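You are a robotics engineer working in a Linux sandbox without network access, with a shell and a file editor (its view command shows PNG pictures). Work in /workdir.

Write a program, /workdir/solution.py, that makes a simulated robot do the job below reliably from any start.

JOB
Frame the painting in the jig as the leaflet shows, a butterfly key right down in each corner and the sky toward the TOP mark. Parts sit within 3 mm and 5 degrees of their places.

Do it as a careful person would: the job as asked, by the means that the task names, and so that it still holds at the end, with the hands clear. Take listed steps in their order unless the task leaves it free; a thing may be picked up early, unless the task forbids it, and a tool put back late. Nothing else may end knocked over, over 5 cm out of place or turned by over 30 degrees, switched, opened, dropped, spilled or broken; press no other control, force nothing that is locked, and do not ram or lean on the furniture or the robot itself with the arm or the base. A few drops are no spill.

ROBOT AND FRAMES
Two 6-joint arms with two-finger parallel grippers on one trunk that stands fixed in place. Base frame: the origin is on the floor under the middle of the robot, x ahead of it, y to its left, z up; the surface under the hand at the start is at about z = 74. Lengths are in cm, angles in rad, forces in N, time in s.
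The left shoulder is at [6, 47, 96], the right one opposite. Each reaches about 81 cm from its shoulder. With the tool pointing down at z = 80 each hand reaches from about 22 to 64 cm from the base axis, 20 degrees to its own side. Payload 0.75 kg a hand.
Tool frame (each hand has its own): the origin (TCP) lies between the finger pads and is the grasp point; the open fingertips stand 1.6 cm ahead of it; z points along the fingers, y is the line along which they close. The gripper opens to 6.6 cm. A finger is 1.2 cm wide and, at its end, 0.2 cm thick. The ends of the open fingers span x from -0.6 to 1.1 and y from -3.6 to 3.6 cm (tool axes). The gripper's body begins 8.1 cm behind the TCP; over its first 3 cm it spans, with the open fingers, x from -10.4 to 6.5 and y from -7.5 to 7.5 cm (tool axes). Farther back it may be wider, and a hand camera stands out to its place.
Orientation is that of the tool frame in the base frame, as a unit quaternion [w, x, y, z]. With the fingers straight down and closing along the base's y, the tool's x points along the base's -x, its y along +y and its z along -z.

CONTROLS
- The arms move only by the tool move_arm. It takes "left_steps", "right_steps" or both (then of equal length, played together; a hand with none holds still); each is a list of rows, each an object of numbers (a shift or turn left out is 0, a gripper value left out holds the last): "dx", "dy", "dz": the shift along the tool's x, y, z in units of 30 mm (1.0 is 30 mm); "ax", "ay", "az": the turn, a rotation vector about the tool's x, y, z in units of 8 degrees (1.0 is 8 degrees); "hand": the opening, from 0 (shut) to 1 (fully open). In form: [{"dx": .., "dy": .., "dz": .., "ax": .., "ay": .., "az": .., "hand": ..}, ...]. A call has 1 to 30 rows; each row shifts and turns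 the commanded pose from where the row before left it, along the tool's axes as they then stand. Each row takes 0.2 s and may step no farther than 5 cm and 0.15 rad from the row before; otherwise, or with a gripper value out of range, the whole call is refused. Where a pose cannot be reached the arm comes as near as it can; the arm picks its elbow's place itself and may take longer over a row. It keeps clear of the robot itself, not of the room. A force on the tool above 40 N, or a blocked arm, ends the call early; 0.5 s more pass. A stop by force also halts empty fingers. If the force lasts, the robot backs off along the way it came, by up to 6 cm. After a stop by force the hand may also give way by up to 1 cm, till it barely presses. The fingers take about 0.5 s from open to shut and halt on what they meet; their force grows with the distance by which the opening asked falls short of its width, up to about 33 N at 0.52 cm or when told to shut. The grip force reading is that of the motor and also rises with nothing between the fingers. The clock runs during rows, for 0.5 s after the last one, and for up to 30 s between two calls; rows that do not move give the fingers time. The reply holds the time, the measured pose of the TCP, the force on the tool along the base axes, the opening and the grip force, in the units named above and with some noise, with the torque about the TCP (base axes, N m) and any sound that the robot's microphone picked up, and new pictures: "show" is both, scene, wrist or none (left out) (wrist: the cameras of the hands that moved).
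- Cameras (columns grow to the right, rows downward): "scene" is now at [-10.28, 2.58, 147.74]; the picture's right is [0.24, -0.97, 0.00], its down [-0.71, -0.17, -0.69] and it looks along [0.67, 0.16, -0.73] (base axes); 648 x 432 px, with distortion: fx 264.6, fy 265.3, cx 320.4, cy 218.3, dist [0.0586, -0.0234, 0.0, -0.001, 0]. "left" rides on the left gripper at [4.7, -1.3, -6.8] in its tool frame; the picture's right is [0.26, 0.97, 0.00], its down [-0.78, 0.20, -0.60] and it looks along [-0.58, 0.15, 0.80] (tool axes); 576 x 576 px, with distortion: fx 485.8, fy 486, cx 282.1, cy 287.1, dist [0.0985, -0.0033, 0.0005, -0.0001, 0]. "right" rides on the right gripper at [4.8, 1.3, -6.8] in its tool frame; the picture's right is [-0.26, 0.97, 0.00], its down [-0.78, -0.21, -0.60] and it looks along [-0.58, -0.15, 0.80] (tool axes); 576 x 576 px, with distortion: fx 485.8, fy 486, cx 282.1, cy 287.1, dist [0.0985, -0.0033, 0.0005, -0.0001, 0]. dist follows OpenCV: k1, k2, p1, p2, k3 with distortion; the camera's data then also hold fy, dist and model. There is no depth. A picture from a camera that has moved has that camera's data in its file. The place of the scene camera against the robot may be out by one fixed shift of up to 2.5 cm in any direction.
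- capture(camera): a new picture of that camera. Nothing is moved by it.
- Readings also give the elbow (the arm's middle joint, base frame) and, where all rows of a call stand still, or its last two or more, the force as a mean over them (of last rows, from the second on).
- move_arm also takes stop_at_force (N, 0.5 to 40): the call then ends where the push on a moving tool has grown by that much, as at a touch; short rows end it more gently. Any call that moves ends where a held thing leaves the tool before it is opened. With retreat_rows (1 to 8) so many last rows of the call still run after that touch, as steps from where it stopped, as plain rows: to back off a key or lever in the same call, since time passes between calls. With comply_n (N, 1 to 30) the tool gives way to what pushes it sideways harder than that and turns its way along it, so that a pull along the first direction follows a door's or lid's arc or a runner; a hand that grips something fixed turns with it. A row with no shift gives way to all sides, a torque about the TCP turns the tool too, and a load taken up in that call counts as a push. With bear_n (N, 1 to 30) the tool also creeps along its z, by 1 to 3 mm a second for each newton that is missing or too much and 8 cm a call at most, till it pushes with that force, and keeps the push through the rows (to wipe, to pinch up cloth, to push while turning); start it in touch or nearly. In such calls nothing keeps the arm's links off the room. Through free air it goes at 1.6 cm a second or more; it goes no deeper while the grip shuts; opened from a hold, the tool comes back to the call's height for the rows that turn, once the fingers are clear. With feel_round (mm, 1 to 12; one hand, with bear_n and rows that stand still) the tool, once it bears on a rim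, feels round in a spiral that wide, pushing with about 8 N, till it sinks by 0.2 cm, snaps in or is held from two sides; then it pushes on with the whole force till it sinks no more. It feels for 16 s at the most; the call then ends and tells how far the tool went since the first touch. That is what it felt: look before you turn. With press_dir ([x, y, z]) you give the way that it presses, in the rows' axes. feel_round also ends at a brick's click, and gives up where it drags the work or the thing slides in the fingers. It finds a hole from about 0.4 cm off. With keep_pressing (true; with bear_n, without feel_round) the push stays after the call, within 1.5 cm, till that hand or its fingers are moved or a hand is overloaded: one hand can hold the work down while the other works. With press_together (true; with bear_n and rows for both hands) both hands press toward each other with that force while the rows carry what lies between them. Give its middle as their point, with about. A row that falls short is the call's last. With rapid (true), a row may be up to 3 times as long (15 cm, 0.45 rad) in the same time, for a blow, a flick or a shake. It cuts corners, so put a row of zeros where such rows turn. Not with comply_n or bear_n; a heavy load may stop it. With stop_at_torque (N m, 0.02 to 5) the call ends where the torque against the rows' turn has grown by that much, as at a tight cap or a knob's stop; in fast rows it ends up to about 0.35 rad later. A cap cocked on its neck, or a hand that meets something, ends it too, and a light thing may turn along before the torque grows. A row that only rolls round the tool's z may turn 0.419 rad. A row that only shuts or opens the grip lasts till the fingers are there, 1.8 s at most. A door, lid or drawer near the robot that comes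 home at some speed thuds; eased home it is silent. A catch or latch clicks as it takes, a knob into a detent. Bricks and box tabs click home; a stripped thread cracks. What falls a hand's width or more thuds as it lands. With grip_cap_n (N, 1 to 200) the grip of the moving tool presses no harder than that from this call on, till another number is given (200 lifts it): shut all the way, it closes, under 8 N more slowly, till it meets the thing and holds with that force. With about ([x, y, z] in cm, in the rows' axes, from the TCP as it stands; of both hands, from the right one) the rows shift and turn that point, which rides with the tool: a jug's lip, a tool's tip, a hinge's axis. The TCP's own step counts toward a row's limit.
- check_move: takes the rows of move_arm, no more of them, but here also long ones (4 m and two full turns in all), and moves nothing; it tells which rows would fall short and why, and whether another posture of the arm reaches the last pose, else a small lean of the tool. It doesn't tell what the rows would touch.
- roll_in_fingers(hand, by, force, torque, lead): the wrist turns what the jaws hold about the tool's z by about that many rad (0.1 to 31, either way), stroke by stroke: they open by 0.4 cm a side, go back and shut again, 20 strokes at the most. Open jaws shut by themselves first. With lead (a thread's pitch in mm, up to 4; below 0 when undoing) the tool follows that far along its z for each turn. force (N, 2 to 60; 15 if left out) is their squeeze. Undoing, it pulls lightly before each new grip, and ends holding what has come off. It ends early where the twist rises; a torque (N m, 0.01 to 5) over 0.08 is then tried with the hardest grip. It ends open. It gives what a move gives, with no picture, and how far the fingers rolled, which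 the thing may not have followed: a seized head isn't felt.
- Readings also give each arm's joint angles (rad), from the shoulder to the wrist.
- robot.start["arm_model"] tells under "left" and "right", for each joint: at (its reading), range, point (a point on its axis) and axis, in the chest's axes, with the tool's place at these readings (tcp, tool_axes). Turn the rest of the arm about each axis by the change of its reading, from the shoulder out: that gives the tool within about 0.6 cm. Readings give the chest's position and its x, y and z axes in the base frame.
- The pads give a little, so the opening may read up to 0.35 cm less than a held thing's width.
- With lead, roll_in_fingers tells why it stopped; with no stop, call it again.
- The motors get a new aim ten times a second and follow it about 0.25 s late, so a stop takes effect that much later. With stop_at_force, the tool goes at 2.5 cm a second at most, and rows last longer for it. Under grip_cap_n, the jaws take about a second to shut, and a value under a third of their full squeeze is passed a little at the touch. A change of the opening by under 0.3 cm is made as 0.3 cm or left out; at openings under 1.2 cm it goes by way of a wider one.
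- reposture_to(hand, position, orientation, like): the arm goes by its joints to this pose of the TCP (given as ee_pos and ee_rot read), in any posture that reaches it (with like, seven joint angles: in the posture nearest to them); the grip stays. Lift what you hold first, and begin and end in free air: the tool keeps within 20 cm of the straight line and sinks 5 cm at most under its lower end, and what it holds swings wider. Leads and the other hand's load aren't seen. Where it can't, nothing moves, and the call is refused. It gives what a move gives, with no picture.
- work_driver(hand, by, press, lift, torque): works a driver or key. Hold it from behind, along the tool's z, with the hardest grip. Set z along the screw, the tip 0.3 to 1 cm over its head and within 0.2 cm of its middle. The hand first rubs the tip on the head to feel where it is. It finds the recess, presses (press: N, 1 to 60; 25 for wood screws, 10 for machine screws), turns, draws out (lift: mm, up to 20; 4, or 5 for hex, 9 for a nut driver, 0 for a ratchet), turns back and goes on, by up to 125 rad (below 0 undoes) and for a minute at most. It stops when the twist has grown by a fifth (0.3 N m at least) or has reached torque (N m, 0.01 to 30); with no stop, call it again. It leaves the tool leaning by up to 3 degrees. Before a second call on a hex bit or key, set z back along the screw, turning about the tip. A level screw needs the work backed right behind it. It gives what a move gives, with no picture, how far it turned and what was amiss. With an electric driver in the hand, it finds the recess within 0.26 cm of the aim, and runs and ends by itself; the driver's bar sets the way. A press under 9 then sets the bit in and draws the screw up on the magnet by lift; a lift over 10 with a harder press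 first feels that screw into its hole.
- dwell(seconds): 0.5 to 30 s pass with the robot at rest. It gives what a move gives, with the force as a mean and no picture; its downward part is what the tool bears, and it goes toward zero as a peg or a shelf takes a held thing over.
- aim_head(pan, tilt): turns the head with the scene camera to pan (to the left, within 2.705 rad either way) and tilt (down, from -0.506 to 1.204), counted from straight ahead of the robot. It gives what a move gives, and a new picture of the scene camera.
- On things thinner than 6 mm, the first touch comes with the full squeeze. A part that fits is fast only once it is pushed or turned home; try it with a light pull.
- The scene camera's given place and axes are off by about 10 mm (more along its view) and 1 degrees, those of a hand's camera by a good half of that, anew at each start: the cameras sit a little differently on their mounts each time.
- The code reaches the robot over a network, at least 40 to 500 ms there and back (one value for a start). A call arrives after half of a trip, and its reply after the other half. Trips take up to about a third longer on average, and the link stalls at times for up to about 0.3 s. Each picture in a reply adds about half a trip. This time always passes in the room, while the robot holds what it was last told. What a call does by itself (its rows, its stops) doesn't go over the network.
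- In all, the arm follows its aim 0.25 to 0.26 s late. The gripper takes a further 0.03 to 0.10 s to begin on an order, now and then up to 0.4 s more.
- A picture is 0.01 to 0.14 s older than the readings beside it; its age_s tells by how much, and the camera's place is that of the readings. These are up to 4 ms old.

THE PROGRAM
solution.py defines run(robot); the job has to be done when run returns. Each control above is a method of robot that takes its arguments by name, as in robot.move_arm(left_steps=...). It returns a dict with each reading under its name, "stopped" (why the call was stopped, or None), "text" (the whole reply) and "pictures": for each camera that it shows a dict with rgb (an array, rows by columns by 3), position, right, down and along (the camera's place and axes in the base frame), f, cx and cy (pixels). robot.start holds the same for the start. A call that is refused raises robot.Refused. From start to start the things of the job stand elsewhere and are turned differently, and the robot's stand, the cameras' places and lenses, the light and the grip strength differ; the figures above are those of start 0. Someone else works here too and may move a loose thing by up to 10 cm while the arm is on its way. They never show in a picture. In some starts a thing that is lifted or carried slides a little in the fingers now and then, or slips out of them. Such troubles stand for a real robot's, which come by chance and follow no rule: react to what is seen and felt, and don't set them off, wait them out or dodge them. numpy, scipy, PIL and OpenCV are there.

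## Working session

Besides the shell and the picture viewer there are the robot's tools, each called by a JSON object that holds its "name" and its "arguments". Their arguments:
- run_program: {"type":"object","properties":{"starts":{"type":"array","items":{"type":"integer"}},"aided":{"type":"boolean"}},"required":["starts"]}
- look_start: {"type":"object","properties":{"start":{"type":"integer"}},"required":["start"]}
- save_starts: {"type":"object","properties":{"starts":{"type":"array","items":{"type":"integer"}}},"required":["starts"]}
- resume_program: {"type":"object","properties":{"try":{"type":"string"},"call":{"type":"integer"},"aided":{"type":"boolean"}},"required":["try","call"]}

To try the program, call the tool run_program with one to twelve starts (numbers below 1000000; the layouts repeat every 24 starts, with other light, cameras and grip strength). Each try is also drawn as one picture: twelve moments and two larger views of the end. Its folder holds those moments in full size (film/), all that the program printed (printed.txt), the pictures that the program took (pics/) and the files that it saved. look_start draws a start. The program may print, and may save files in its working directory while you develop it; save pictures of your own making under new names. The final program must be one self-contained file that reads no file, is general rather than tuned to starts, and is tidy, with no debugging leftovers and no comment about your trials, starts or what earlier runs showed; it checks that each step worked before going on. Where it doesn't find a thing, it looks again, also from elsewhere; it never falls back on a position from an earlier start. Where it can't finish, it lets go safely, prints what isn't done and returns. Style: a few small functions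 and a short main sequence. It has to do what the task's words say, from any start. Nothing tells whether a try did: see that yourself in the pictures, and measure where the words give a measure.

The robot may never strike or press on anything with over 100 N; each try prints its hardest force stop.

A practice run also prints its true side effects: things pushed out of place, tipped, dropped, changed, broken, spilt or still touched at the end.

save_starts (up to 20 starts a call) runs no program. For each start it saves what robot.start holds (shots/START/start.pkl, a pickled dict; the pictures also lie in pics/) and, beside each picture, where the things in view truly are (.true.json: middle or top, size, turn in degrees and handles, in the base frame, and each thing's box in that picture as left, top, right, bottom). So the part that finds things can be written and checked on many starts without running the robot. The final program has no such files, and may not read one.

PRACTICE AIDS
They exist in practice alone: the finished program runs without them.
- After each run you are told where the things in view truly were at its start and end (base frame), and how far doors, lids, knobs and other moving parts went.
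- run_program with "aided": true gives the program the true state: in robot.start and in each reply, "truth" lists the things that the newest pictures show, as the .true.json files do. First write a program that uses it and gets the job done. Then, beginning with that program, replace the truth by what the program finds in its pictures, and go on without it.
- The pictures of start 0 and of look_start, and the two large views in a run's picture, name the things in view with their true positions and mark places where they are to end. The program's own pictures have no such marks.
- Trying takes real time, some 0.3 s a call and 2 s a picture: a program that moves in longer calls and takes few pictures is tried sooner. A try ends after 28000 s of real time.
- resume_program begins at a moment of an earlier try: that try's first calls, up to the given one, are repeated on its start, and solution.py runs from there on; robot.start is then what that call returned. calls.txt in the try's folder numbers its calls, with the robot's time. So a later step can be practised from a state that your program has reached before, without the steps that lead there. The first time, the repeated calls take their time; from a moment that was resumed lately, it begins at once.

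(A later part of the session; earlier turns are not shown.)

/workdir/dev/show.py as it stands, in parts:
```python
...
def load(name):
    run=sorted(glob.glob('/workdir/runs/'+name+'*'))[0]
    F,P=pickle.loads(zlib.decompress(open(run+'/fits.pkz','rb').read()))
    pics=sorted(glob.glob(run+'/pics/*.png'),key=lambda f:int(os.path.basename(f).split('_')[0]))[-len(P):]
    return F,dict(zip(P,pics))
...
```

```bash
cd /workdir; cat src/j_search.py src/k_skills.py src/z_main.py
```

```text
# ---------------------------------------------------------------- searching

KINDS = (BARNS, SPRUCES, RAILS, KEYS)
LIKELY = {BARNS.name: 0.45, SPRUCES.name: 0.42, RAILS.name: 0.55, KEYS.name: 0.45}  # least score of a hint
TURNS = {RAILS.name: (np.eye(4), shift(y=3.8) @ turn(2, np.pi)), KEYS.name: turn(2, np.arange(6) * 30 * DEG)}


def round_about(point, reach):
    return point[0] - reach, point[0] + reach, point[1] - reach, point[1] + reach


def quartered(count):
    """The jig given some quarter turns about the middle of its plate."""
    return shift(0.9) @ turn(2, count * np.pi / 2) @ shift(-0.9)


def find_jig(picture, area, extent):
    """The jig's pose as a picture shows it, or None."""
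    guess = spot(picture, JIGS, area, extent, floor=TABLE + PLATE, most=1)[0][1]
    tries = []
    for pose in (guess @ quartered(count) for count in range(4)):
        modes = np.r_[wobble(pose, [0.8, 0.8, 0], [0, 0, 3 * DEG]), wobble(picture.pose, 1.0, 1.2 * DEG)]
        fit = align([(picture, [Body(JIG, pose)], [])], modes)
        tries.append((fit.score + 0.04 * pose[0, 0], fit, pose))
    _, fit, pose = max(tries, key=lambda t: t[0])
    return fit.motion @ pose if matches(fit, 0.3) else None


def head_picture(bench):
    for arm in bench.arms:
        route(bench, arm, park_pose(arm))
    picture = Picture(bench.robot.aim_head(pan=0.0, tilt=0.85)["pictures"]["scene"])
    picture.pose = bench.head_fix @ picture.pose
    return picture


def survey(bench, picture):
    """Note from the head's picture where parts seem to lie and what else stands about."""
    bench.loose = [part for part in bench.loose if part.doubt <= SEEN]
    bench.extent = area = table_extent(picture)
    for kind in KINDS:
        if kind is KEYS:
            bench.obstacles = obstacle_heights(picture, bench.extent, bench.bodies())
            area = area & (bench.obstacles < TABLE + 0.5)
        for _ in range(bench.missing(kind) + 2 * (kind is KEYS and bench.missing(kind) > 0)):
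            score, pose = spot(picture, kind, WORKTOP, area, bench.bodies(), most=1)[0]
            if score > LIKELY[kind.name]:
                bench.loose.append(Part(kind, pose, GLIMPSED))


def meet_jig(bench, arm):
    """Let an arm learn from two or more views of the jig where it stands toward it."""
    views, last = 0, None
    for _ in range(6):
        last = vantage(bench, bench.jig.pose[:3, 3], 36 - 8 * (views > 0), [arm], last)[1]
        travel(bench, arm, last, OPEN)
        picture = arm.look()
        if not views:
            seen = find_jig(picture, round_about(bench.jig.pose[:2, 3], 12), bench.extent | True)
            if seen is None:
                continue
            count = round(wrap(yaw_of(seen) - yaw_of(bench.jig.pose)) / (np.pi / 2))
            bench.jig = Body(JIG, bench.jig.pose @ quartered(count))
            arm.learn(align_from(picture, bench.jig, seen))
            arm.place_camera(picture)
        views += check_hand(bench, arm, picture)
        if views == 2:
            return
    raise Trouble(f"the {arm.side} hand does not make out the jig")


def align_from(picture, body, seen):
    """The fit of a body that is known to show at about some other pose."""
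    fit = align([(picture, [Body(body.shape, seen)], [])], wobble(seen, 0.2, 0.5 * DEG))
    return fit._replace(motion=fit.motion @ seen @ inv(body.pose), weight=fit.weight / 100)


def get_bearings(bench):
    for arm in bench.arms:
        arm.regain()
        arm.find_mount()
    for _ in range(3):
        picture = head_picture(bench)
        seen = find_jig(picture, WORKTOP, table_extent(picture))
        if seen is not None:
            break
    else:
        raise Trouble("the jig is not to be seen")
    bench.jig = Body(JIG, flattened(seen, TABLE + PLATE))
    bench.head_fix = bench.jig.pose @ inv(seen)
    picture.pose = bench.head_fix @ picture.pose
    survey(bench, picture)
    for arm in bench.arms:
        meet_jig(bench, arm)


def inspect(bench, point, distance=25):
    """Look at a spot with a hand, and note afresh all parts that lie in full view."""
    try:
        arm, q = vantage(bench, (*point[:2], TABLE), distance, bench.arms)
    except Trouble:
        return
    travel(bench, arm, q, OPEN)
    picture = observe(bench, arm)

    def in_view(part):
        return in_sight(picture, part, 12) > 0.8

    bench.loose = [part for part in bench.loose if not in_view(part)]
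    for kind in KINDS:
        known = [body for body in bench.bodies() if getattr(body, "doubt", 0) <= SEEN]
        for score, pose in spot(picture, kind, round_about(point, 0.7 * distance), bench.extent, known, most=4):
            part = Part(kind, pose, 1.0)
            if score > 0.8 * LIKELY[kind.name] and in_view(part) and not any(overlap(part, b) for b in known):
                hints = [b for b in bench.loose if b.doubt > SEEN and (overlap(part, b) or overlap(b, part))]
                bench.loose = [b for b in bench.loose if b not in hints]
                found = check_part(bench, arm, picture, part, TURNS.get(kind.name, [np.eye(4)]))
                bench.loose += [part] if found else hints
                known += [part] * found


def overlap(part, body):
    """Whether the middle of a part lies over another body."""
    middle = carry(inv(body.pose) @ part.pose, part.shape.points.mean(0))
    return body.shape.gap(middle * [1, 1, 0]) < 0.5


def find(bench, kind):
    """The loose parts of a kind: by the hints at hand, else by a new survey, else by looking everywhere."""
    def seen():
        return [part for part in bench.loose if part.kind is kind and part.doubt <= SEEN]

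    sweep = sorted(itertools.product((35, 51, 67), range(-36, 37, 18)), key=lambda p: norm(p - bench.lost_at))
    for search in ["hints", "survey", *sweep]:
        if search == "survey":
            survey(bench, head_picture(bench))
        elif search != "hints":
            inspect(bench, search, 30)
        for hint in [part for part in bench.loose if part.kind is kind and part.doubt > SEEN]:
            if hint in bench.loose and bench.missing(kind) > 0:
                inspect(bench, carry(hint.pose, hint.shape.points.mean(0)), 20 if kind is KEYS else 27)
        if seen():
            return seen()
    raise Trouble(f"no {kind.name} is to be found")


# ---------------------------------------------------------------- picking and putting

def rise(arm, height=3.0):
    arm.slide(shift(z=height) @ arm.tool())


def pick(bench, arm, part, grip):
    """Take a part, looking twice on the way down, and lift it."""
    way = (part.pose @ grip.tool)[:3, :3] @ SIGHT
    glide = Glide(arm, lambda: part.pose @ grip.tool, way)
    clear = part.shape.points[:, 2].max() + 0.4 - carry(grip.tool, finger_points(0))[:, 2].min()
    far, near, hover = np.array([6.5, 3.2, clear]) / -way[2]
    travel(bench, arm, arm.joints(glide.pose(far)), OPEN)
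    for stop, gap in ((near, OPEN), (hover, grip.opening)):
        picture, before = observe(bench, arm), part.pose
        if not check_part(bench, arm, picture, part):
            bench.lose(part)
            raise Trouble(f"the {part.kind.name} is not where it was")
        if apart(before, part.pose) > 2 or abs(wrap(yaw_of(before) - yaw_of(part.pose))) > 15 * DEG:
            raise Trouble(f"the {part.kind.name} has moved")
        glide.to(stop, gap)
    for attempt in range(5):
        if glide.miss(hover)[0] < 0.12 + 0.02 * attempt:
            break
        glide.to(hover)
    glide.on(hover)
    arm.fingers_to(0)
    if not -0.45 < arm.gap - grip.width < 0.35:
        arm.fingers_to(grip.opening)
        rise(arm)
        raise Trouble(f"the grip on the {part.kind.name} failed")
    bench.loose.remove(part)
    arm.held, arm.grip = part, inv(arm.tool()) @ part.pose
    rise(arm)


def put(bench, arm, place):
    """Bring the held part in along its way, watching both it and its place, and let go once it is down."""
    first, last = np.array(place.way)
    observe(bench, arm)
    glide = Glide(arm, lambda: bench.goal(place) @ shift(*last) @ inv(arm.grip),
                  bench.goal(place)[:3, :3] @ (last - first))
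    hover, corners = norm(last - first), np.concatenate(arm.held.shape.solids)
    slack = 0.5 if place.way is SET_DOWN else 0.13 if place.kind is RAILS else 0.07
    travel(bench, arm, arm.joints(glide.pose(hover + 3.3)))
    observe(bench, arm)
    glide.to(hover + 1.2)
    observe(bench, arm)
    for attempt in range(14):
        glide.to(hover)
        if glide.miss(hover, carry(arm.grip, corners))[0] < 1.5 * slack + 0.01 * attempt:
            observe(bench, arm)
        beside, above = glide.miss(hover, carry(arm.grip, corners))
        if beside < slack + 0.01 * attempt and -0.15 < above < 0.3:
            glide.on(hover, 0.15 * (last[2] == 0))
            if glide.miss(0)[1] < 0.25:
                return let_go(bench, arm)
    rise(arm)
    raise Trouble(f"the {place.kind.name} does not go in")


def let_go(bench, arm):
    """Open the fingers a little and draw them up."""
    part, = in_hand(arm)
    arm.fingers_to(min(arm.gap + 1.1, OPEN))
    arm.held = None
    bench.loose.append(part)
    rise(arm)


# ---------------------------------------------------------------- pushing and pressing

def prods(steepness):
    """Orientations of the shut fingers, with the tip at the origin, and what speaks against each."""
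    heading, lean, roll = (v.ravel() * DEG for v in np.meshgrid(
        np.arange(0, 360, 15), (0, 8, 16, 24, 30, 36, 42), np.arange(0, 360, 90)))
    tools = pointing(heading, lean) @ turn(2, roll)
    view = np.arccos(-(tools[:, :3, :3] @ [-0.6, 0, 0.8])[:, 2])
    tools = tools @ shift(*-TIP)
    tools[:, 2, 3] -= over(np.zeros((1, 1)), tools, finger_points(0))
    return tools, steepness * (lean / (30 * DEG)) ** 2 + view / (40 * DEG)


def best_prod(bench, part, spots, tools, costs):
    """The arm and orientation that suit best to bring the fingertips to all of some spots."""
    room, choices = bench.room(without=part), []
    poses = np.array([shift(*point) @ tools for point in spots])
    for arm in bench.arms:
        total = costs + awkwardness(arm, room, poses, 0).max(0)
        total += 0.15 * np.nan_to_num(np.abs(arm.rough_joints(poses[0]) - arm.q).sum(1))
        choices.append((total.min(), arm, tools[total.argmin()]))
    cost, arm, tool = min(choices, key=lambda choice: choice[0])
    if not np.isfinite(cost):
        raise Trouble(f"no hand can get at the {part.kind.name} to push it")
    return arm, tool


def press(bench, part, spot_on_part, force):
    """Press a part straight down with the shut fingertips."""
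    top = carry(part.pose, spot_on_part)
    arm, tool = best_prod(bench, part, [top + (0, 0, 4), top + (0, 0, 0.1)], *prods(2))
    corners = carry(tool, finger_points(0))
    lowest = corners[corners[:, 2] < 0.08].mean(0)
    glide = Glide(arm, lambda: shift(*top - lowest) @ tool, np.array([0, 0, -1.0]))
    travel(bench, arm, arm.joints(glide.pose(4)), 0)
    observe(bench, arm)
    glide.to(1.5)
    for attempt in range(5):
        glide.to(0.3)
        if glide.miss(0.3)[0] < 0.1 + 0.02 * attempt:
            break
    glide.on(0.3, 0.3)
    arm.bear(carry(inv(tool), lowest), force)
    rise(arm)
    return arm


def push_rail(bench, rail, place):
    """Slide a rail toward its place with the shut fingertips: on its inner face, or endwise on a mitre."""
    goal = bench.goal(place)
    tips = carry(inv(goal) @ rail.pose, [(-HALF, 0, 0), (HALF, 0, 0)])
    if tips[:, 1].max() > 0.15:
        end = 1 if tips[1, 1] > tips[0, 1] else -1
        face, normal = np.array([1.3 * end, RAIL_FACE, 1.0]), np.array([0, 1, 0])
    else:
        end = np.sign(tips[:, 0].sum())
        face, normal = np.array([6.65 * end, 2.4, 1.0]), np.array([end, 1, 0]) / np.sqrt(2)
    pivot = np.array([-end * HALF, 0, 0])

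    def stages():
        """The rail's poses as it swings home about the tip that is nearer to its place."""
        swing = np.r_[carry(goal, pivot) - carry(rail.pose, pivot), 0, 0, wrap(yaw_of(goal) - yaw_of(rail.pose))]
        return [screw(swing * share, carry(rail.pose, pivot)) @ rail.pose for share in np.linspace(0, 1, 5)]

    def touching(pose, tool, clear=0.0):
        blade, outward = carry(tool, finger_points(0)), pose[:3, :3] @ normal
        low = blade[blade[:, 2] < 0.7]
        contact = low[(low @ outward).argmin()] * [1, 1, 0]
        return shift(*carry(pose, face) - contact + clear * outward) @ tool

    tools, costs = prods(0.5)
    spots = [carry(stages()[0], face + normal) + (0, 0, 3), *(carry(pose, face + 0.3 * normal) for pose in stages()[::2])]
    arm, tool = best_prod(bench, rail, spots, tools, costs + 3 * np.abs(tools[:, 2, 0]))
    travel(bench, arm, arm.joints(shift(z=3) @ touching(rail.pose, tool, 0.5)), 0)
    observe(bench, arm)
    arm.slide(touching(rail.pose, tool, 0.5))
    for pose in stages()[1:]:
        arm.slide(touching(pose, tool), 0.4)
    if normal[0] == 0:
        arm.slide(touching(goal, tool, -0.2), 0.4)
    arm.slide(touching(goal, tool, 0.3))
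    rise(arm)
    return arm


def locate(bench, arm, part, doubt):
    """Measure in full how a part lies in the jig: from where the hand is, else from farther off."""
    for distance in (None, 16, 24):
        if distance:
            arm, q = vantage(bench, carry(part.pose, part.shape.points.mean(0)), distance, bench.arms, arm.q)
            travel(bench, arm, q, OPEN)
        elif arm.gap < OPEN - 0.3:
            arm.fingers_to(OPEN)
        picture = observe(bench, arm)
        fit = align([(picture, [part], bench.bodies(part))], part.play(doubt, 0.3))
        if picture.sees_jig and matches(fit):
            part.pose = fit.motion @ part.pose
            return True
    return False


def misfit(bench, part, place):
    """How far a part's worst corner is beside its place, and how far above it."""
    goal, corners = bench.goal(place), np.concatenate(part.shape.solids)
    if part.kind is KEYS and abs(wrap(yaw_of(goal) - yaw_of(part.pose))) > np.pi / 2:
        goal = goal @ turn(2, np.pi)
    off = carry(part.pose, corners) - carry(goal, corners)
    return norm(off[:, :2], axis=1).max(), off[:, 2].max()


def seat(bench, arm, part, place):
    """Push or press a part that has been put in the jig until it sits right."""
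    pressed, doubt = 0, 0.2
    for _ in range(6):
        if not locate(bench, arm, part, doubt):
            break
        beside, above = misfit(bench, part, place)
        if part.kind is RAILS and above < 0.3:
            part.pose = flattened(part.pose, bench.jig.pose[2, 3])
            if beside < 0.24:
                return True
            if place is LEFT or place is RIGHT:
                break
            arm, doubt = push_rail(bench, part, place), 0.5
            part.pose = bench.goal(place)
        elif beside < 0.24 and above < 0.17 and (pressed or part.kind is not KEYS):
            return True
        elif beside < 0.45 and pressed < 3:
            pressed += 1
            top = np.array([0, 1.5 * (part.kind is RAILS), part.shape.points[:, 2].max()])
            arm = press(bench, part, top, 10 + 8 * pressed)
        else:
            break
    return False


# ---------------------------------------------------------------- the job

def recover(bench):
    """After trouble, leave both hands empty and clear of things."""
    for arm in bench.arms:
        if arm.held and arm.gap < 0.5:
            bench.lose(*in_hand(arm))
            arm.held = None
        elif arm.held:
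            put(bench, arm, set_aside(bench, arm))


def fill(bench, place):
    """Get a part to one place and see that it sits right, trying anew after any trouble."""
    for _ in range(8):
        try:
            recover(bench)
            part, arm, grip, way = plan(bench, find(bench, place.kind), place)
            pick(bench, arm, part, grip)
            put(bench, arm, way)
            if way.name == "table":
                part.pose = bench.goal(way)
                continue
            bench.loose.remove(part)
            bench.fitted[place.name] = part
            if seat(bench, arm, part, place):
                return
            raise Trouble("it does not sit right")
        except Trouble as trouble:
            print(f"{place.name}: {trouble}")
    raise Trouble(f"the {place.name} could not be fitted")


def run(robot):
    bench = Bench(robot)
    try:
        get_bearings(bench)
        for place in PLACES:
            fill(bench, place)
    except Trouble as trouble:
        print("Stopped:", trouble)
    for arm in bench.arms:
        route(bench, arm, park_pose(arm))
```

```bash
cd /workdir; cat dev/x_debug.py dev/build.py dev/show.py dev/lg.sh dev/lib.py; W=200 dev/lg.sh 021 373 | head -150
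```

```text
# ---- debugging hooks (never part of the final program)
import pickle, time, traceback, sys, os
np.set_printoptions(precision=2, suppress=True, linewidth=200)
_LOG = open('log.txt', 'w'); _N = {'call': 0, 'pic': 0, 'depth': 0}; _ST = {}; _FITS = []; _PICS = []
def dbg(*a):
    print('  ' * _N['depth'] + '[%d]' % _N['call'], *a, file=_LOG, flush=True)
def _pl(P): return '(%.2f %.2f %.2f y%.1f t%.1f)' % (*P[:3, 3], yaw_of(P) / DEG, np.arccos(np.clip(abs(P[2, 2]), 0, 1)) / DEG)
class _Robot:
    def __init__(s, r): s._r = r; s.start = r.start; s.Refused = r.Refused
    def __getattr__(s, n):
        f = getattr(s._r, n)
        def g(**k):
            _N['call'] += 1; r = f(**k); _ST['reply'] = r
            if r.get('stopped') or 'short by' in r['text']: dbg('STOP', r.get('stopped'), r['text'][:300].replace('\n', '|'))
            elif 'sound' in r['text'] or 'heard' in r['text']: dbg('SOUND', [l for l in r['text'].split('\n') if 'sound' in l or 'heard' in l])
            if r.get('pictures'): _N['pic'] = _N['call']; _PICS.append(_N['call']); _ST['truth'] = r.get('truth')
            return r
        return g
_QUIET = []
def _wrap(name, before=None, after=None, owner=None):
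    f = getattr(owner, name) if owner else globals()[name]
    def g(*a, **k):
        if before: dbg(name, before(*a, **k))
        _N['depth'] += 1
        try: r = f(*a, **k)
        except Trouble as e: dbg('TROUBLE', e); raise
        finally: _N['depth'] -= 1
        if after:
            t = after(r, *a, **k)
            if t is not None: dbg('=' + name, t)
        return r
    setattr(owner, name, g) if owner else globals().__setitem__(name, g)
def _shape_name(s): return {id(RAIL): 'R', id(KEY): 'K', id(PANEL): 'P', id(JIG): 'J', id(FINGER): 'F'}[id(s)]
def _after_align(fit, jobs, modes):
    pic, bodies, screens = jobs[0]; c = bodies[0].pose
    d = between(c, fit.motion @ c)
    _FITS.append((_N['pic'], pic.pose.copy(), _ST.get('gap'), [(_shape_name(b.shape), b.pose.copy()) for b in bodies],
                  [(_shape_name(b.shape), b.pose.copy()) for b in screens], modes, tuple(fit), np.packbits(pic.clear)))
    return '%s pic%d s%.2f n%d d%s r%s' % (''.join(_shape_name(b.shape) for b in bodies), _N['pic'], fit.score, fit.count, d[:3], (d[3:] / DEG).round(1))
_wrap('align', None, _after_align)
_wrap('spot', None, lambda r, pic, kind, *a, **k: kind.name + ' ' + ' '.join('%.2f@%.0f,%.0f,%.0f' % (s, *P[:2, 3], yaw_of(P) / DEG) for s, P in r))
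_wrap('bear', lambda arm, p, f: '%s z%.2f' % (f, carry(arm.tool(), p)[2]), lambda r, arm, p, f: carry(arm.tool(), p), Arm)
def _gl(g, short):
    t, P = g.arm.tool(), g.pose(short)
    return '%s %.1f off %s %s F%s' % (g.arm.side[0], short, carry(t, TIP) - carry(P, TIP), (between(P, t)[3:] / DEG).round(1), g.arm.force.round(0))
_wrap('to', None, lambda r, g, short, *a: _gl(g, short), Glide); _wrap('on', lambda g, short, *a: _gl(g, short), lambda r, g, short, *a: _gl(g, 0), Glide)
_wrap('fingers_to', None, lambda r, arm, g: '%.2f -> %.2f' % (g, arm.gap), Arm)
_wrap('route', None, lambda r, b, arm, q, *a: '%s q%s miss %s' % (arm.side[0], q, (1000 * (q - arm.q)).round()))
_wrap('inspect', lambda b, p, *a: np.array(p), lambda r, b, *a: ' '.join('%s%s%s' % (p.kind.name[0], '?' * (p.doubt > SEEN), p.pose[:2, 3].round(1)) for p in b.loose))
_wrap('survey', None, lambda r, b, *a: _pl(b.jig.pose) + ' '.join('%s%s%s' % (p.kind.name[0], '?' * (p.doubt > SEEN), p.pose[:2, 3].round(1)) for p in b.loose))
_wrap('meet_jig', lambda b, arm: arm.side, lambda r, b, arm: '%s %s' % (arm.error[ZERO] / DEG, arm.error[SHOULDER]))
_wrap('pick', lambda b, arm, part, g: '%s %s %s tilt %.0f x %.1f w %.1f' % (arm.side, part.kind.name, _pl(part.pose), -np.arcsin(g.tool[2, 0]) / DEG, carry(g.tool, TIP)[0], g.width))
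_wrap('put', lambda b, arm, pl: '%s %s' % (pl.name, _pl(b.goal(pl))))
_wrap('let_go', lambda b, arm: _pl(in_hand(arm)[0].pose))
_wrap('press', lambda b, p, s, f: '%s %s' % (f, carry(p.pose, s))); _wrap('push_rail', lambda b, p, pl: _pl(p.pose))
_wrap('misfit', None, lambda r, b, p, pl: '%s %s off %s' % (np.array(r), _pl(p.pose), _pl(inv(b.goal(pl)) @ p.pose)))
def _so(r, picture, body, others):
    colours = against_table(picture); w = colours[..., 0] - colours[..., 2]
    inside = picture.silhouette([body]) & picture.clear; around = picture.silhouette([body], 12) & ~picture.silhouette([body], 5) & picture.clear & ~picture.silhouette(others, 3)
    return '%s in %.2f (%.2f) out %.2f' % (r, (w[inside] > .14).mean(), np.median(w[inside]), (w[around] > .14).mean())
_wrap('stands_out', None, _so)
_wrap('check_part', None, lambda r, b, arm, pic, p, *a: '%s %s' % (r, _pl(p.pose)))
def _dump(bench, tag):
    arms = [{k: v for k, v in vars(a).items() if k not in ('robot', 'held')} for a in bench.arms]
    part = lambda p: (p.kind.name, {k: v for k, v in vars(p).items() if k not in ('kind', 'shape')})
    st = dict(arms=arms, jig=bench.jig.pose, extent=np.packbits(bench.extent), obstacles=np.round((bench.obstacles - TABLE) * 5).astype(np.uint8),
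              head_fix=bench.head_fix, loose=[part(p) for p in bench.loose], fitted={k: part(p) for k, p in bench.fitted.items()}, call=_N['call'], tag=tag)
    import zlib; open('state_%d.pkz' % _N['call'], 'wb').write(zlib.compress(pickle.dumps(st)))
def _restore(bench, st):
    def part(name, d):
        p = Part({k.name: k for k in KINDS}[name], d['pose'], d['doubt']); vars(p).update(d); return p
    for a, d in zip(bench.arms, st['arms']): vars(a).update(d)
    bench.jig = Body(JIG, st['jig']); bench.extent = np.unpackbits(st['extent']).reshape(GRID.shape[:2]) > 0
    bench.obstacles = (st['obstacles'] / 5 + TABLE).astype(np.float32); bench.head_fix = st['head_fix']
    bench.loose = [part(*p) for p in st['loose']]; bench.fitted = {k: part(*p) for k, p in st['fitted'].items()}
    _N['call'] += st['call']
_fill = fill
def fill(bench, place):
    if place.name in bench.fitted: return
    if STOP_BEFORE and place.name.startswith(STOP_BEFORE): _dump(bench, place.name); dbg('#### STOP before', place.name); raise Trouble('debug stop')
    _dump(bench, place.name); dbg('#### fill', place.name, 't=%.0f real=%.0f' % (_ST.get('reply', {}).get('clock', 0), time.time() - _ST['t0']))
    _fill(bench, place)
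_Bench, _bearings, _run = Bench, get_bearings, run
def get_bearings(bench):
    if RESUME is None: return _bearings(bench)
    import base64, zlib; _restore(bench, pickle.loads(zlib.decompress(base64.b64decode(RESUME))))
def run(robot):
    _ST['t0'] = time.time(); r = _Robot(robot)
    try: _run(r)
    except Exception: traceback.print_exc(file=sys.stdout); traceback.print_exc(file=_LOG)
    dbg('#### end t=%.0f real=%.0f' % (_ST.get('reply', {}).get('clock', 0), time.time() - _ST['t0']))
    import zlib; open('fits.pkz', 'wb').write(zlib.compress(pickle.dumps((_FITS, _PICS))))
"""build.py [final] [stop=NAME] [resume=STATEFILE] [extra.py]: concatenates src modules (and the debug hooks) into solution.py"""
import glob,sys,os,base64
os.chdir('/workdir')
opt=dict((a.split('=',1)+[1])[:2] for a in sys.argv[1:])
s=''.join(open(f).read() for f in sorted(glob.glob('src/[a-z]_*.py'))).rstrip()+'\n'
if 'final' not in opt:
    blob=base64.b64encode(open(opt['resume'],'rb').read()) if 'resume' in opt else None
    s+='\n\nSTOP_BEFORE = %r\nRESUME = %r\n'%(opt.get('stop'),blob)+open('dev/x_debug.py').read()
    s+=''.join(open(f).read() for f in opt if f.endswith('.py'))
open('solution.py','w').write(s); compile(s,'solution.py','exec')
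"""show.py RUN call [call...] [o=0] [c=halfsize] [s=scale] [cols=n] [w=which shape letter]: montage of pictures with the last fits drawn"""
import sys; sys.path.insert(0,'/workdir/dev')
from lib import *
import zlib
from PIL import Image
SH=dict(R=RAIL,K=KEY,P=PANEL,J=JIG,F=FINGER)
def load(name):
    run=sorted(glob.glob('/workdir/runs/'+name+'*'))[0]
    F,P=pickle.loads(zlib.decompress(open(run+'/fits.pkz','rb').read()))
    pics=sorted(glob.glob(run+'/pics/*.png'),key=lambda f:int(os.path.basename(f).split('_')[0]))[-len(P):]
    return F,dict(zip(P,pics))
def picture(f):
    d=json.load(open(f[:-4]+'.json')); d['rgb']=np.array(Image.open(f).convert('RGB')); return Picture(d)
def bodies(l): return [Body(SH[n],p) for n,p in l]
if __name__=='__main__':
    opt=dict(a.split('=') for a in sys.argv[2:] if '=' in a); calls=[int(a) for a in sys.argv[2:] if '=' not in a]
    F,files=load(sys.argv[1]); ims=[]; s=float(opt.get('s',1))
    for c in calls:
        pic=picture(files[c]); fits=[f for f in F if f[0]==c]
        im=cv2.resize((255*(pic.rgb[...,::-1]/255.)**.75).astype(np.uint8),None,fx=s,fy=s,interpolation=cv2.INTER_CUBIC); mid=pic.size/2
        best={}
        for f in fits:
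            key=(''.join(n for n,_ in f[3]),tuple((f[3][0][1][:2,3]/3).round()))
            if key not in best or f[6][1]>best[key][6][1]: best[key]=f
        for (names,_),f in best.items():
            pic.pose=f[1]; col={'J':(0,255,0),'R':(255,255,0),'K':(0,0,255),'P':(255,0,255),'F':(0,255,255)}[names[0]]
            if names[0]==opt.get('w'): mid=pic.project(carry(f[6][0]@f[3][0][1],SH[names[0]].points.mean(0)))
            if opt.get('o','1')!='0' and (opt.get('o','1')=='1' or names[0] in opt['o']): overlay(pic,bodies(f[3]),f[6][0],bodies(f[4]),s=s,im=im,col=col)
        if 'c' in opt:
            h=int(opt['c']); u,v=np.clip(mid,h,pic.size-h); im=im[int((v-h)*s):int((v+h)*s),int((u-h)*s):int((u+h)*s)]
        ims.append(im)
    montage(ims,int(opt.get('cols',min(3,len(ims)))),'/workdir/dev/m.png',1.0,calls)
#!/bin/bash
# lg.sh RUN [from-call] [to-call] : compact log
f=$(ls -d /workdir/runs/$1* | head -1)/log.txt
awk -v a=${2:-0} -v b=${3:-99999} '{ if (match($0,/\[[0-9]+\]/)) n=substr($0,RSTART+1,RLENGTH-2)+0; if (n>=a && n<=b) print }' $f | cut -c1-${W:-150}
import glob,os,sys
_src=os.path.join(os.path.dirname(os.path.abspath(__file__)),'..','src')
for _f in sorted(glob.glob(_src+'/[a-y]_*.py')): exec(compile(open(_f).read(),_f,'exec'))
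import pickle,time,json
from montage import montage
np.set_printoptions(precision=2,suppress=True,linewidth=190)
def read_pose(r,side):
    q=r[side+'_ee_rot']; M=shift(*r[side+'_ee_pos']); M[:3,:3]=Rotation.from_quat([*q[1:],q[0]]).as_matrix(); return M
def overlay(pic,bodies,motion=np.eye(4),screens=(),g=.7,s=1,im=None,col=(0,255,0)):
    if im is None:
        im=(255*(pic.rgb[...,::-1]/255.)**g).astype(np.uint8); im[~pic.clear]//=2
        if s!=1: im=cv2.resize(im,None,fx=s,fy=s,interpolation=cv2.INTER_CUBIC)
    o=Outline(pic,bodies,screens,motion)
    for u in pic.project(carry(motion,o.points)): cv2.circle(im,tuple(int(t) for t in ((u+.5)*s-.5)*16),9,col,-1,cv2.LINE_AA,4)
    return im
def tw(t): return np.r_[t[:3],t[3:]/DEG]
[373] put top right key (48.87 0.01 75.80 y45.0 t0.0)
  [374] =align K pic374 s0.34 n65 d[ 0.16  0.17 -0.01] r[ 0.5 -0.7 -0.8]
  [374] =align K pic374 s0.38 n76 d[ 0.41  0.17 -0.11] r[ 0.7 -9.5 -1. ]
  [374] =align JRRRR pic374 s0.59 n459 d[0.03 0.04 0.02] r[-0.1 -0.1 -0.1]
  [374] =align R pic374 s0.57 n139 d[0.01 0.01 0.  ] r[ 0.   0.  -0.2]
  [375] =route r q[ 0.87  0.92  0.91 -0.07  0.96  0.18] miss [-1. -4. -1. -3.  3.  5.]
  [376] =align K pic376 s0.29 n65 d[-0.03  0.14  0.02] r[-1.4  1.6 -0.7]
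  [376] =align K pic376 s0.29 n73 d[ 0.15  0.23 -0.22] r[-1.2  1.5 -0.2]
  [376] =align JRRRR pic376 s0.60 n763 d[ 0.03  0.05 -0.08] r[ 0.2 -0.2  0.1]
  [376] =align R pic376 s0.69 n363 d[-0.  0.  0.] r[ 0.  0. -0.]
  [376] =align R pic376 s0.69 n159 d[-0.03 -0.03  0.  ] r[0.  0.  0.3]
  [377] =to r 2.1 off [-0.01  0.04 -0.4 ] [-0.2 -0.   0.5] F[2. 1. 2.]
  [378] =align K pic378 s0.35 n67 d[-0.02  0.18 -0.01] r[-0.1  0.5 -0.5]
  [378] =align K pic378 s0.35 n66 d[-0.07  0.13  0.03] r[-1.9  2.2 -0.6]
  [378] =align JRRRR pic378 s0.52 n688 d[ 0.03 -0.01 -0.01] r[-0. -0. -0.]
  [378] =align R pic378 s0.58 n216 d[ 0. -0.  0.] r[0. 0. 0.]
  [378] =align R pic378 s0.68 n203 d[ 0.03 -0.01  0.  ] r[0.  0.  0.1]
  [380] =to r 0.9 off [-0.02  0.02 -0.04] [ 0.1 -0.  -0.2] F[-0.  2.  1.]
  [381] =align K pic381 s0.40 n66 d[-0.08  0.14  0.05] r[-1.2  1.8 -0.8]
  [381] =align K pic381 s0.40 n66 d[-0.1   0.12  0.06] r[-1.8  2.3 -0.8]
  [381] =align JRRRR pic381 s0.54 n707 d[ 0.01 -0.   -0.02] r[ 0.1 -0.1  0.1]
  [381] =align R pic381 s0.56 n192 d[0.   0.06 0.  ] r[ 0.  0. -0.]
  [381] =align R pic381 s0.66 n221 d[ 0.01 -0.    0.  ] r[ 0.  0. -0.]
  [381] on r 0.9 off [-0.01 -0.05 -0.05] [-0.  -0.  -0.1] F[-0.  2.  1.]
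  [382] =on r 0.0 off [0.04 0.02 0.67] [ 0.1 -0.1 -0.4] F[-3. -2. 10.]
  [384] =to r 0.9 off [-0.02 -0.05  0.04] [ 0.   0.2 -0.1] F[1. 1. 3.]
  [385] =align K pic385 s0.40 n67 d[-0.09  0.13  0.06] r[-1.4  1.8 -0.8]
  [385] =align K pic385 s0.43 n66 d[-0.12  0.11  0.08] r[-1.7  2.1 -0.9]
  [385] =align JRRRR pic385 s0.52 n701 d[0.01 0.03 0.  ] r[ 0.   0.  -0.1]
  [385] =align R pic385 s0.61 n193 d[0.   0.03 0.  ] r[ 0.  0. -0.]
  [385] =align R pic385 s0.66 n221 d[-0.01 -0.01  0.  ] r[0.  0.  0.1]
  [387] =to r 0.9 off [-0.04  0.03  0.04] [-0.2 -0.1  0.2] F[1. 1. 2.]
  [388] =align K pic388 s0.58 n63 d[-0.06  0.02  0.03] r[ 0.8  0.2 -0.6]
  [388] =align JRRRR pic388 s0.54 n683 d[-0.   -0.01  0.  ] r[ 0. -0.  0.]
  [388] =align R pic388 s0.61 n186 d[0. 0. 0.] r[0. 0. 0.]
  [388] =align R pic388 s0.70 n209 d[-0.01 -0.    0.  ] r[0. 0. 0.]
  [390] =to r 0.9 off [ 0.1   0.07 -0.07] [ 0.   0.  -0.3] F[-1.  1.  2.]
  [391] =align K pic391 s0.66 n65 d[-0.01 -0.01  0.02] r[ 0.6  0.3 -0.5]
  [391] =align JRRRR pic391 s0.55 n668 d[-0.   -0.03 -0.  ] r[ 0.1 -0.   0. ]
  [391] =align R pic391 s0.62 n181 d[0. 0. 0.] r[ 0.  0. -0.]
  [391] =align R pic391 s0.70 n207 d[ 0.03 -0.    0.  ] r[0. 0. 0.]
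  [391] on r 0.9 off [ 0.08  0.01 -0.08] [ 0.6  0.3 -0.6] F[-1.  1.  2.]
  [392] =on r 0.0 off [0.17 0.22 0.75] [ 1.1  0.  -0.8] F[-2. -1. 11.]
  [394] =to r 0.9 off [-0.03 -0.04 -0.03] [ 0.1 -0.   0.2] F[0. 1. 2.]
  [395] =align K pic395 s0.74 n60 d[ 0.02 -0.01  0.01] r[ 0.3 -0.2  0.2]
  [395] =align JRRRR pic395 s0.45 n666 d[-0.06 -0.01  0.13] r[-0.1  0.4 -0.1]
  [395] =align R pic395 s0.51 n174 d[ 0.04 -0.03  0.  ] r[0.  0.  0.3]
  [395] =align R pic395 s0.48 n227 d[-0.03 -0.02  0.  ] r[0.  0.  0.6]
  [397] =to r 0.9 off [ 0.01 -0.09 -0.06] [ 0.   0.  -0.4] F[-1. -0.  1.]
  [398] =align K pic398 s0.74 n62 d[ 0.01  0.01 -0.01] r[0.2 0.  0. ]
  [398] =align JRRRR pic398 s0.52 n702 d[-0.03 -0.    0.04] r[-0.1  0.2  0. ]
  [398] =align R pic398 s0.53 n192 d[-0.05 -0.03  0.  ] r[ 0.   0.  -0.2]
  [398] =align R pic398 s0.52 n227 d[ 0.01 -0.    0.  ] r[0.  0.  0.1]
  [398] on r 0.9 off [ 0.08 -0.08 -0.11] [ 0.1 -0.1 -0.2] F[-1. -0.  1.]
  [399] =on r 0.0 off [0.19 0.11 0.76] [ 0.5 -0.3  0.2] F[-2. -1.  6.]
  [401] =to r 0.9 off [-0.03  0.06  0.08] [0.  0.1 0.2] F[0. 2. 1.]
  [402] =align K pic402 s0.75 n61 d[-0.01 -0.    0.  ] r[-0.   0.   0.2]
  [402] =align JRRRR pic402 s0.44 n715 d[ 0.02 -0.02  0.  ] r[-0.2  0.1 -0.1]
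  [402] =align R pic402 s0.50 n206 d[0.   0.01 0.  ] r[ 0.  0. -0.]
  [402] =align R pic402 s0.63 n227 d[0.04 0.03 0.  ] r[ 0.   0.  -0.5]
  [402] on r 0.9 off [-0.07  0.06  0.05] [-0.1  0.1  0.7] F[0. 2. 1.]
  [403] =on r 0.0 off [-0.03  0.05  0.51] [-0.1  0.1  0.4] F[-2. -3.  7.]
  [405] =to r 0.9 off [ 0.02 -0.    0.07] [ 0.   0.  -0.1] F[ 0. -0.  2.]
  [406] =align K pic406 s0.73 n63 d[ 0.    0.01 -0.  ] r[ 0.1 -0.1  0.2]
  [406] =align JRRRR pic406 s0.49 n683 d[-0.03  0.02  0.08] r[-0.   0.2 -0.1]
  [406] =align R pic406 s0.51 n181 d[-0.    0.02  0.  ] r[0.  0.  0.1]
  [406] =align R pic406 s0.51 n227 d[-0.03 -0.02  0.  ] r[0.  0.  0.5]
  [406] on r 0.9 off [ 0.08 -0.05 -0.  ] [-0.1 -0.2  0. ] F[ 0. -0.  2.]
  [407] =on r 0.0 off [0.22 0.14 0.73] [ 0.4 -0.5 -0.2] F[-2. -1.  8.]
  [409] =to r 0.9 off [-0.08  0.08 -0.  ] [ 0.1  0.  -0.1] F[0. 1. 2.]
  [410] =align K pic410 s0.77 n63 d[-0.01 -0.    0.  ] r[-0.1  0.   0.3]
  [410] =align JRRRR pic410 s0.49 n718 d[ 0.03  0.01 -0.05] r[-0.1 -0.1 -0.2]
  [410] =align R pic410 s0.55 n203 d[ 0.   -0.03  0.  ] r[ 0.  0. -0.]
  [410] =align R pic410 s0.65 n227 d[0.03 0.03 0.  ] r[ 0.   0.  -0.5]
  [410] on r 0.9 off [-0.1   0.09 -0.01] [-0.  -0.   0.6] F[0. 1. 2.]
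  [411] =on r 0.0 off [0.12 0.33 0.8 ] [ 0.5 -0.7  0.5] F[-1.  0.  7.]
  [413] =to r 0.9 off [-0.01 -0.09  0.07] [-0.3  0.  -0.1] F[0. 1. 2.]
  [414] =align K pic414 s0.76 n63 d[ 0.    0.01 -0.  ] r[0.1 0.  0.2]
  [414] =align JRRRR pic414 s0.52 n702 d[ 0.01  0.03 -0.01] r[-0.2  0.1 -0.2]
  [414] =align R pic414 s0.51 n192 d[0.   0.03 0.  ] r[ 0.   0.  -0.1]
  [414] =align R pic414 s0.61 n227 d[ 0. -0.  0.] r[0. 0. 0.]
  [414] on r 0.9 off [ 0.02 -0.14  0.01] [-0.3 -0.   0.2] F[0. 1. 2.]
  [415] =on r 0.0 off [ 0.09 -0.07  0.7 ] [-0.  -0.2  0.1] F[-6. -4. 14.]
  [417] =to r 0.9 off [-0.    0.01 -0.02] [0.  0.1 0.3] F[0. 1. 2.]
  [418] =align K pic418 s0.72 n64 d[-0.02 -0.04  0.  ] r[-1.3  0.9  0.5]
  [418] =align JRRRR pic418 s0.54 n688 d[ 0.02  0.02 -0.  ] r[-0.2  0.1 -0.2]
  [418] =align R pic418 s0.52 n178 d[-0.01  0.1   0.  ] r[0.  0.  0.1]
  [418] =align R pic418 s0.61 n223 d[ 0. -0.  0.] r[0. 0. 0.]
  [418] on r 0.9 off [-0.01 -0.08 -0.05] [-1.3  0.9  0.9] F[0. 1. 2.]
  [419] =on r 0.0 off [0.18 0.17 0.74] [-0.7  0.4  0.7] F[-1.  0.  7.]
  [421] =to r 0.9 off [ 0.01 -0.03 -0.15] [ 0.1  0.1 -0.1] F[ 0. -1.  3.]
  [422] =align K pic422 s0.76 n62 d[-0.01 -0.    0.  ] r[-0.3 -0.1  0.4]
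  [422] =align JRRRR pic422 s0.53 n677 d[ 0.02 -0.01 -0.03] r[-0.2  0.1 -0.2]
  [422] =align R pic422 s0.50 n177 d[ 0.   -0.02  0.  ] r[ 0.  0. -0.]
  [422] =align R pic422 s0.60 n222 d[-0.  0.  0.] r[ 0.  0. -0.]
  [422] on r 0.9 off [ 0.02 -0.04 -0.13] [-0.2 -0.1  0.5] F[ 0. -1.  3.]
  [423] =on r 0.0 off [0.23 0.24 0.76] [ 0.4 -0.6  0.3] F[-2. -1.  6.]
  [425] =to r 0.9 off [-0.1   0.03  0.  ] [-0.1 -0.  -0.1] F[0. 1. 1.]
  [426] =align K pic426 s0.79 n62 d[-0.01 -0.    0.  ] r[-0.1 -0.   0.3]
  [426] =align JRRRR pic426 s0.51 n686 d[ 0.02  0.05 -0.03] r[-0.1 -0.  -0.2]
  [426] =align R pic426 s0.49 n186 d[-0.   -0.01  0.  ] r[0. 0. 0.]
  [426] =align R pic426 s0.58 n221 d[ 0.01 -0.01  0.  ] r[0.  0.  0.1]
  [426] on r 0.9 off [-0.09  0.01 -0.  ] [-0.3 -0.1  0.3] F[0. 1. 1.]
  [427] =on r 0.0 off [-0.13 -0.01  0.07] [-0.4  0.3  0.2] F[-1. -0.  3.]
  [427] let_go (48.76 0.07 76.37 y45.5 t0.5)
    [428] =fingers_to 2.06 -> 2.09
[430] =fingers_to 6.60 -> 6.55
[431] =align JRRRRK pic431 s0.48 n890 d[ 0.05 -0.01 -0.06] r[-0.  -0.1  0. ]
[431] =align R pic431 s0.62 n253 d[-0. -0.  0.] r[ 0.  0. -0.]
[431] =align R pic431 s0.63 n147 d[-0.08  0.15  0.  ] r[ 0.   0.  -0.3]
[431] =align K pic431 s0.82 n89 d[-0.04 -0.01 -0.42] r[ 0.2 -0.6 -0.3]
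[431] =misfit [0.16 0.16] (48.73 0.07 75.96 y45.1 t0.4) off (-0.15 0.04 0.16 y0.0 t0.4)
[431] press 18 [48.72  0.07 77.55]
  [432] =route r q[ 0.89  0.98  0.77 -0.13  1.12 -2.68] miss [ 1. -7.  2.  6.  6.  5.]
  [433] =align JRRRRK pic433 s0.54 n822 d[ 0.17 -0.11 -0.13] r[-0.6  0.2 -0.1]
  [433] =align R pic433 s0.75 n309 d[ 0. -0.  0.] r[0.  0.  0.1]
  [435] =to r 1.5 off [-0.05 -0.01 -0.4 ] [-0.3  0.   0.6] F[0. 1. 1.]
  [437] =to r 0.3 off [-0.12  0.01 -0.31] [-0.2 -0.  -0.1] F[1. 2. 2.]
  [439] =to r 0.3 off [0.09 0.05 0.2 ] [ 0.3 -0.1 -0.1] F[2. 1. 2.]
  [439] on r 0.3 off [0.09 0.05 0.2 ] [ 0.3 -0.1 -0.1] F[2. 1. 2.]
  [440] =on r 0.0 off [ 0.11  0.05 -0.16] [ 0.5 -0.2  0. ] F[-0. -0.  4.]
  [440] bear 18 z77.39
  [442] =bear [48.84  0.11 77.35]
[444] =fingers_to 6.60 -> 6.60
[445] =align JRRRRK pic445 s0.57 n1341 d[ 0.04  0.02 -0.02] r[-0.3  0.6 -0.2]
[445] =align R pic445 s0.65 n306 d[-0.   -0.07  0.  ] r[0. 0. 0.]
[445] =align R pic445 s0.71 n340 d[-0.04  0.01  0.  ] r[ 0.   0.  -0.4]
[445] =align K pic445 s0.80 n106 d[0.04 0.1  0.08] r[1.1 7.3 0. ]
[445] =misfit [0.13 0.38] (48.77 0.17 76.04 y45.4 t7.0) off (-0.01 0.12 0.24 y0.4 t7.0)
[445] press 26 [48.96  0.14 77.62]
  [446] =route r q[ 0.87  1.    0.73 -0.06  1.14 -2.73] miss [-3. -6. -1.  4.  3.  1.]
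  [447] =align JRRRRK pic447 s0.63 n803 d[ 0.03 -0.01 -0.12] r[-0.1 -0.2 -0.1]
  [447] =align R pic447 s0.78 n301 d[ 0. -0.  0.] r[ 0.  0. -0.]
  [448] =to r 1.5 off [ 0.1  -0.17 -0.47] [-0.1 -0.1  0.2] F[1. 2. 2.]
  [449] =to r 0.3 off [-0.08 -0.08 -0.12] [-0.3  0.  -0.4] F[-0. -1.  1.]
  [451] =to r 0.3 off [ 0.05 -0.01 -0.1 ] [ 0.1 -0.   0.1] F[1. 2. 2.]
  [451] on r 0.3 off [ 0.05 -0.01 -0.1 ] [ 0.1 -0.   0.1] F[1. 2. 2.]
  [452] =on r 0.0 off [ 0.01  0.02 -0.23] [-0.1 -0.2 -0. ] F[-1. -1.  2.]
  [452] bear 26 z77.39
  [454] =bear [48.96  0.12 77.38]
[456] =fingers_to 6.60 -> 6.55
[457] =align JRRRRK pic457 s0.64 n1328 d[ 0.03 -0.01 -0.11] r[-0.3 -0.3 -0.1]
[457] =align R pic457 s0.78 n286 d[ 0.   -0.01  0.  ] r[0. 0. 0.]
[457] =align R pic457 s0.76 n331 d[-0.01  0.01  0.  ] r[ 0.  0. -0.]
[457] =align K pic457 s0.80 n85 d[0.04 0.01 0.03] r[ 1.8 -1.9 -0.2]
[457] =misfit [0.11 0.37] (48.81 0.18 76.07 y45.1 t5.7) off (0.04 0.09 0.27 y0.2 t5.7)
[457] press 34 [48.95  0.1  77.66]
  [458] =route r q[ 0.89  1.    0.74 -0.13  1.14 -2.67] miss [  0. -11.   6.   5.  -0.  -2.]
  [459] =align JRRRRK pic459 s0.64 n742 d[0.02 0.03 0.  ] r[-0. -0. -0.]
  [459] =align R pic459 s0.82 n278 d[ 0. -0.  0.] r[0. 0. 0.]
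```

```bash
cd /workdir; ls shots | head -30; f=$(ls shots/0/pics/*scene*.true.json shots/0/*scene*.true.json 2>/dev/null | head -1); python3 -c "
import json,sys
for t in json.load(open('$f')): print(t)
" | cut -c1-260 | head -24; python3 dev/show.py 021 374 391 426 431 445 457 c=130 s=2 w=K cols=3
```

```text
0
1
10
11
12
13
14
15
16
17
18
19
2
20
21
22
23
3
4
5
6
7
8
9
time_s
things
```

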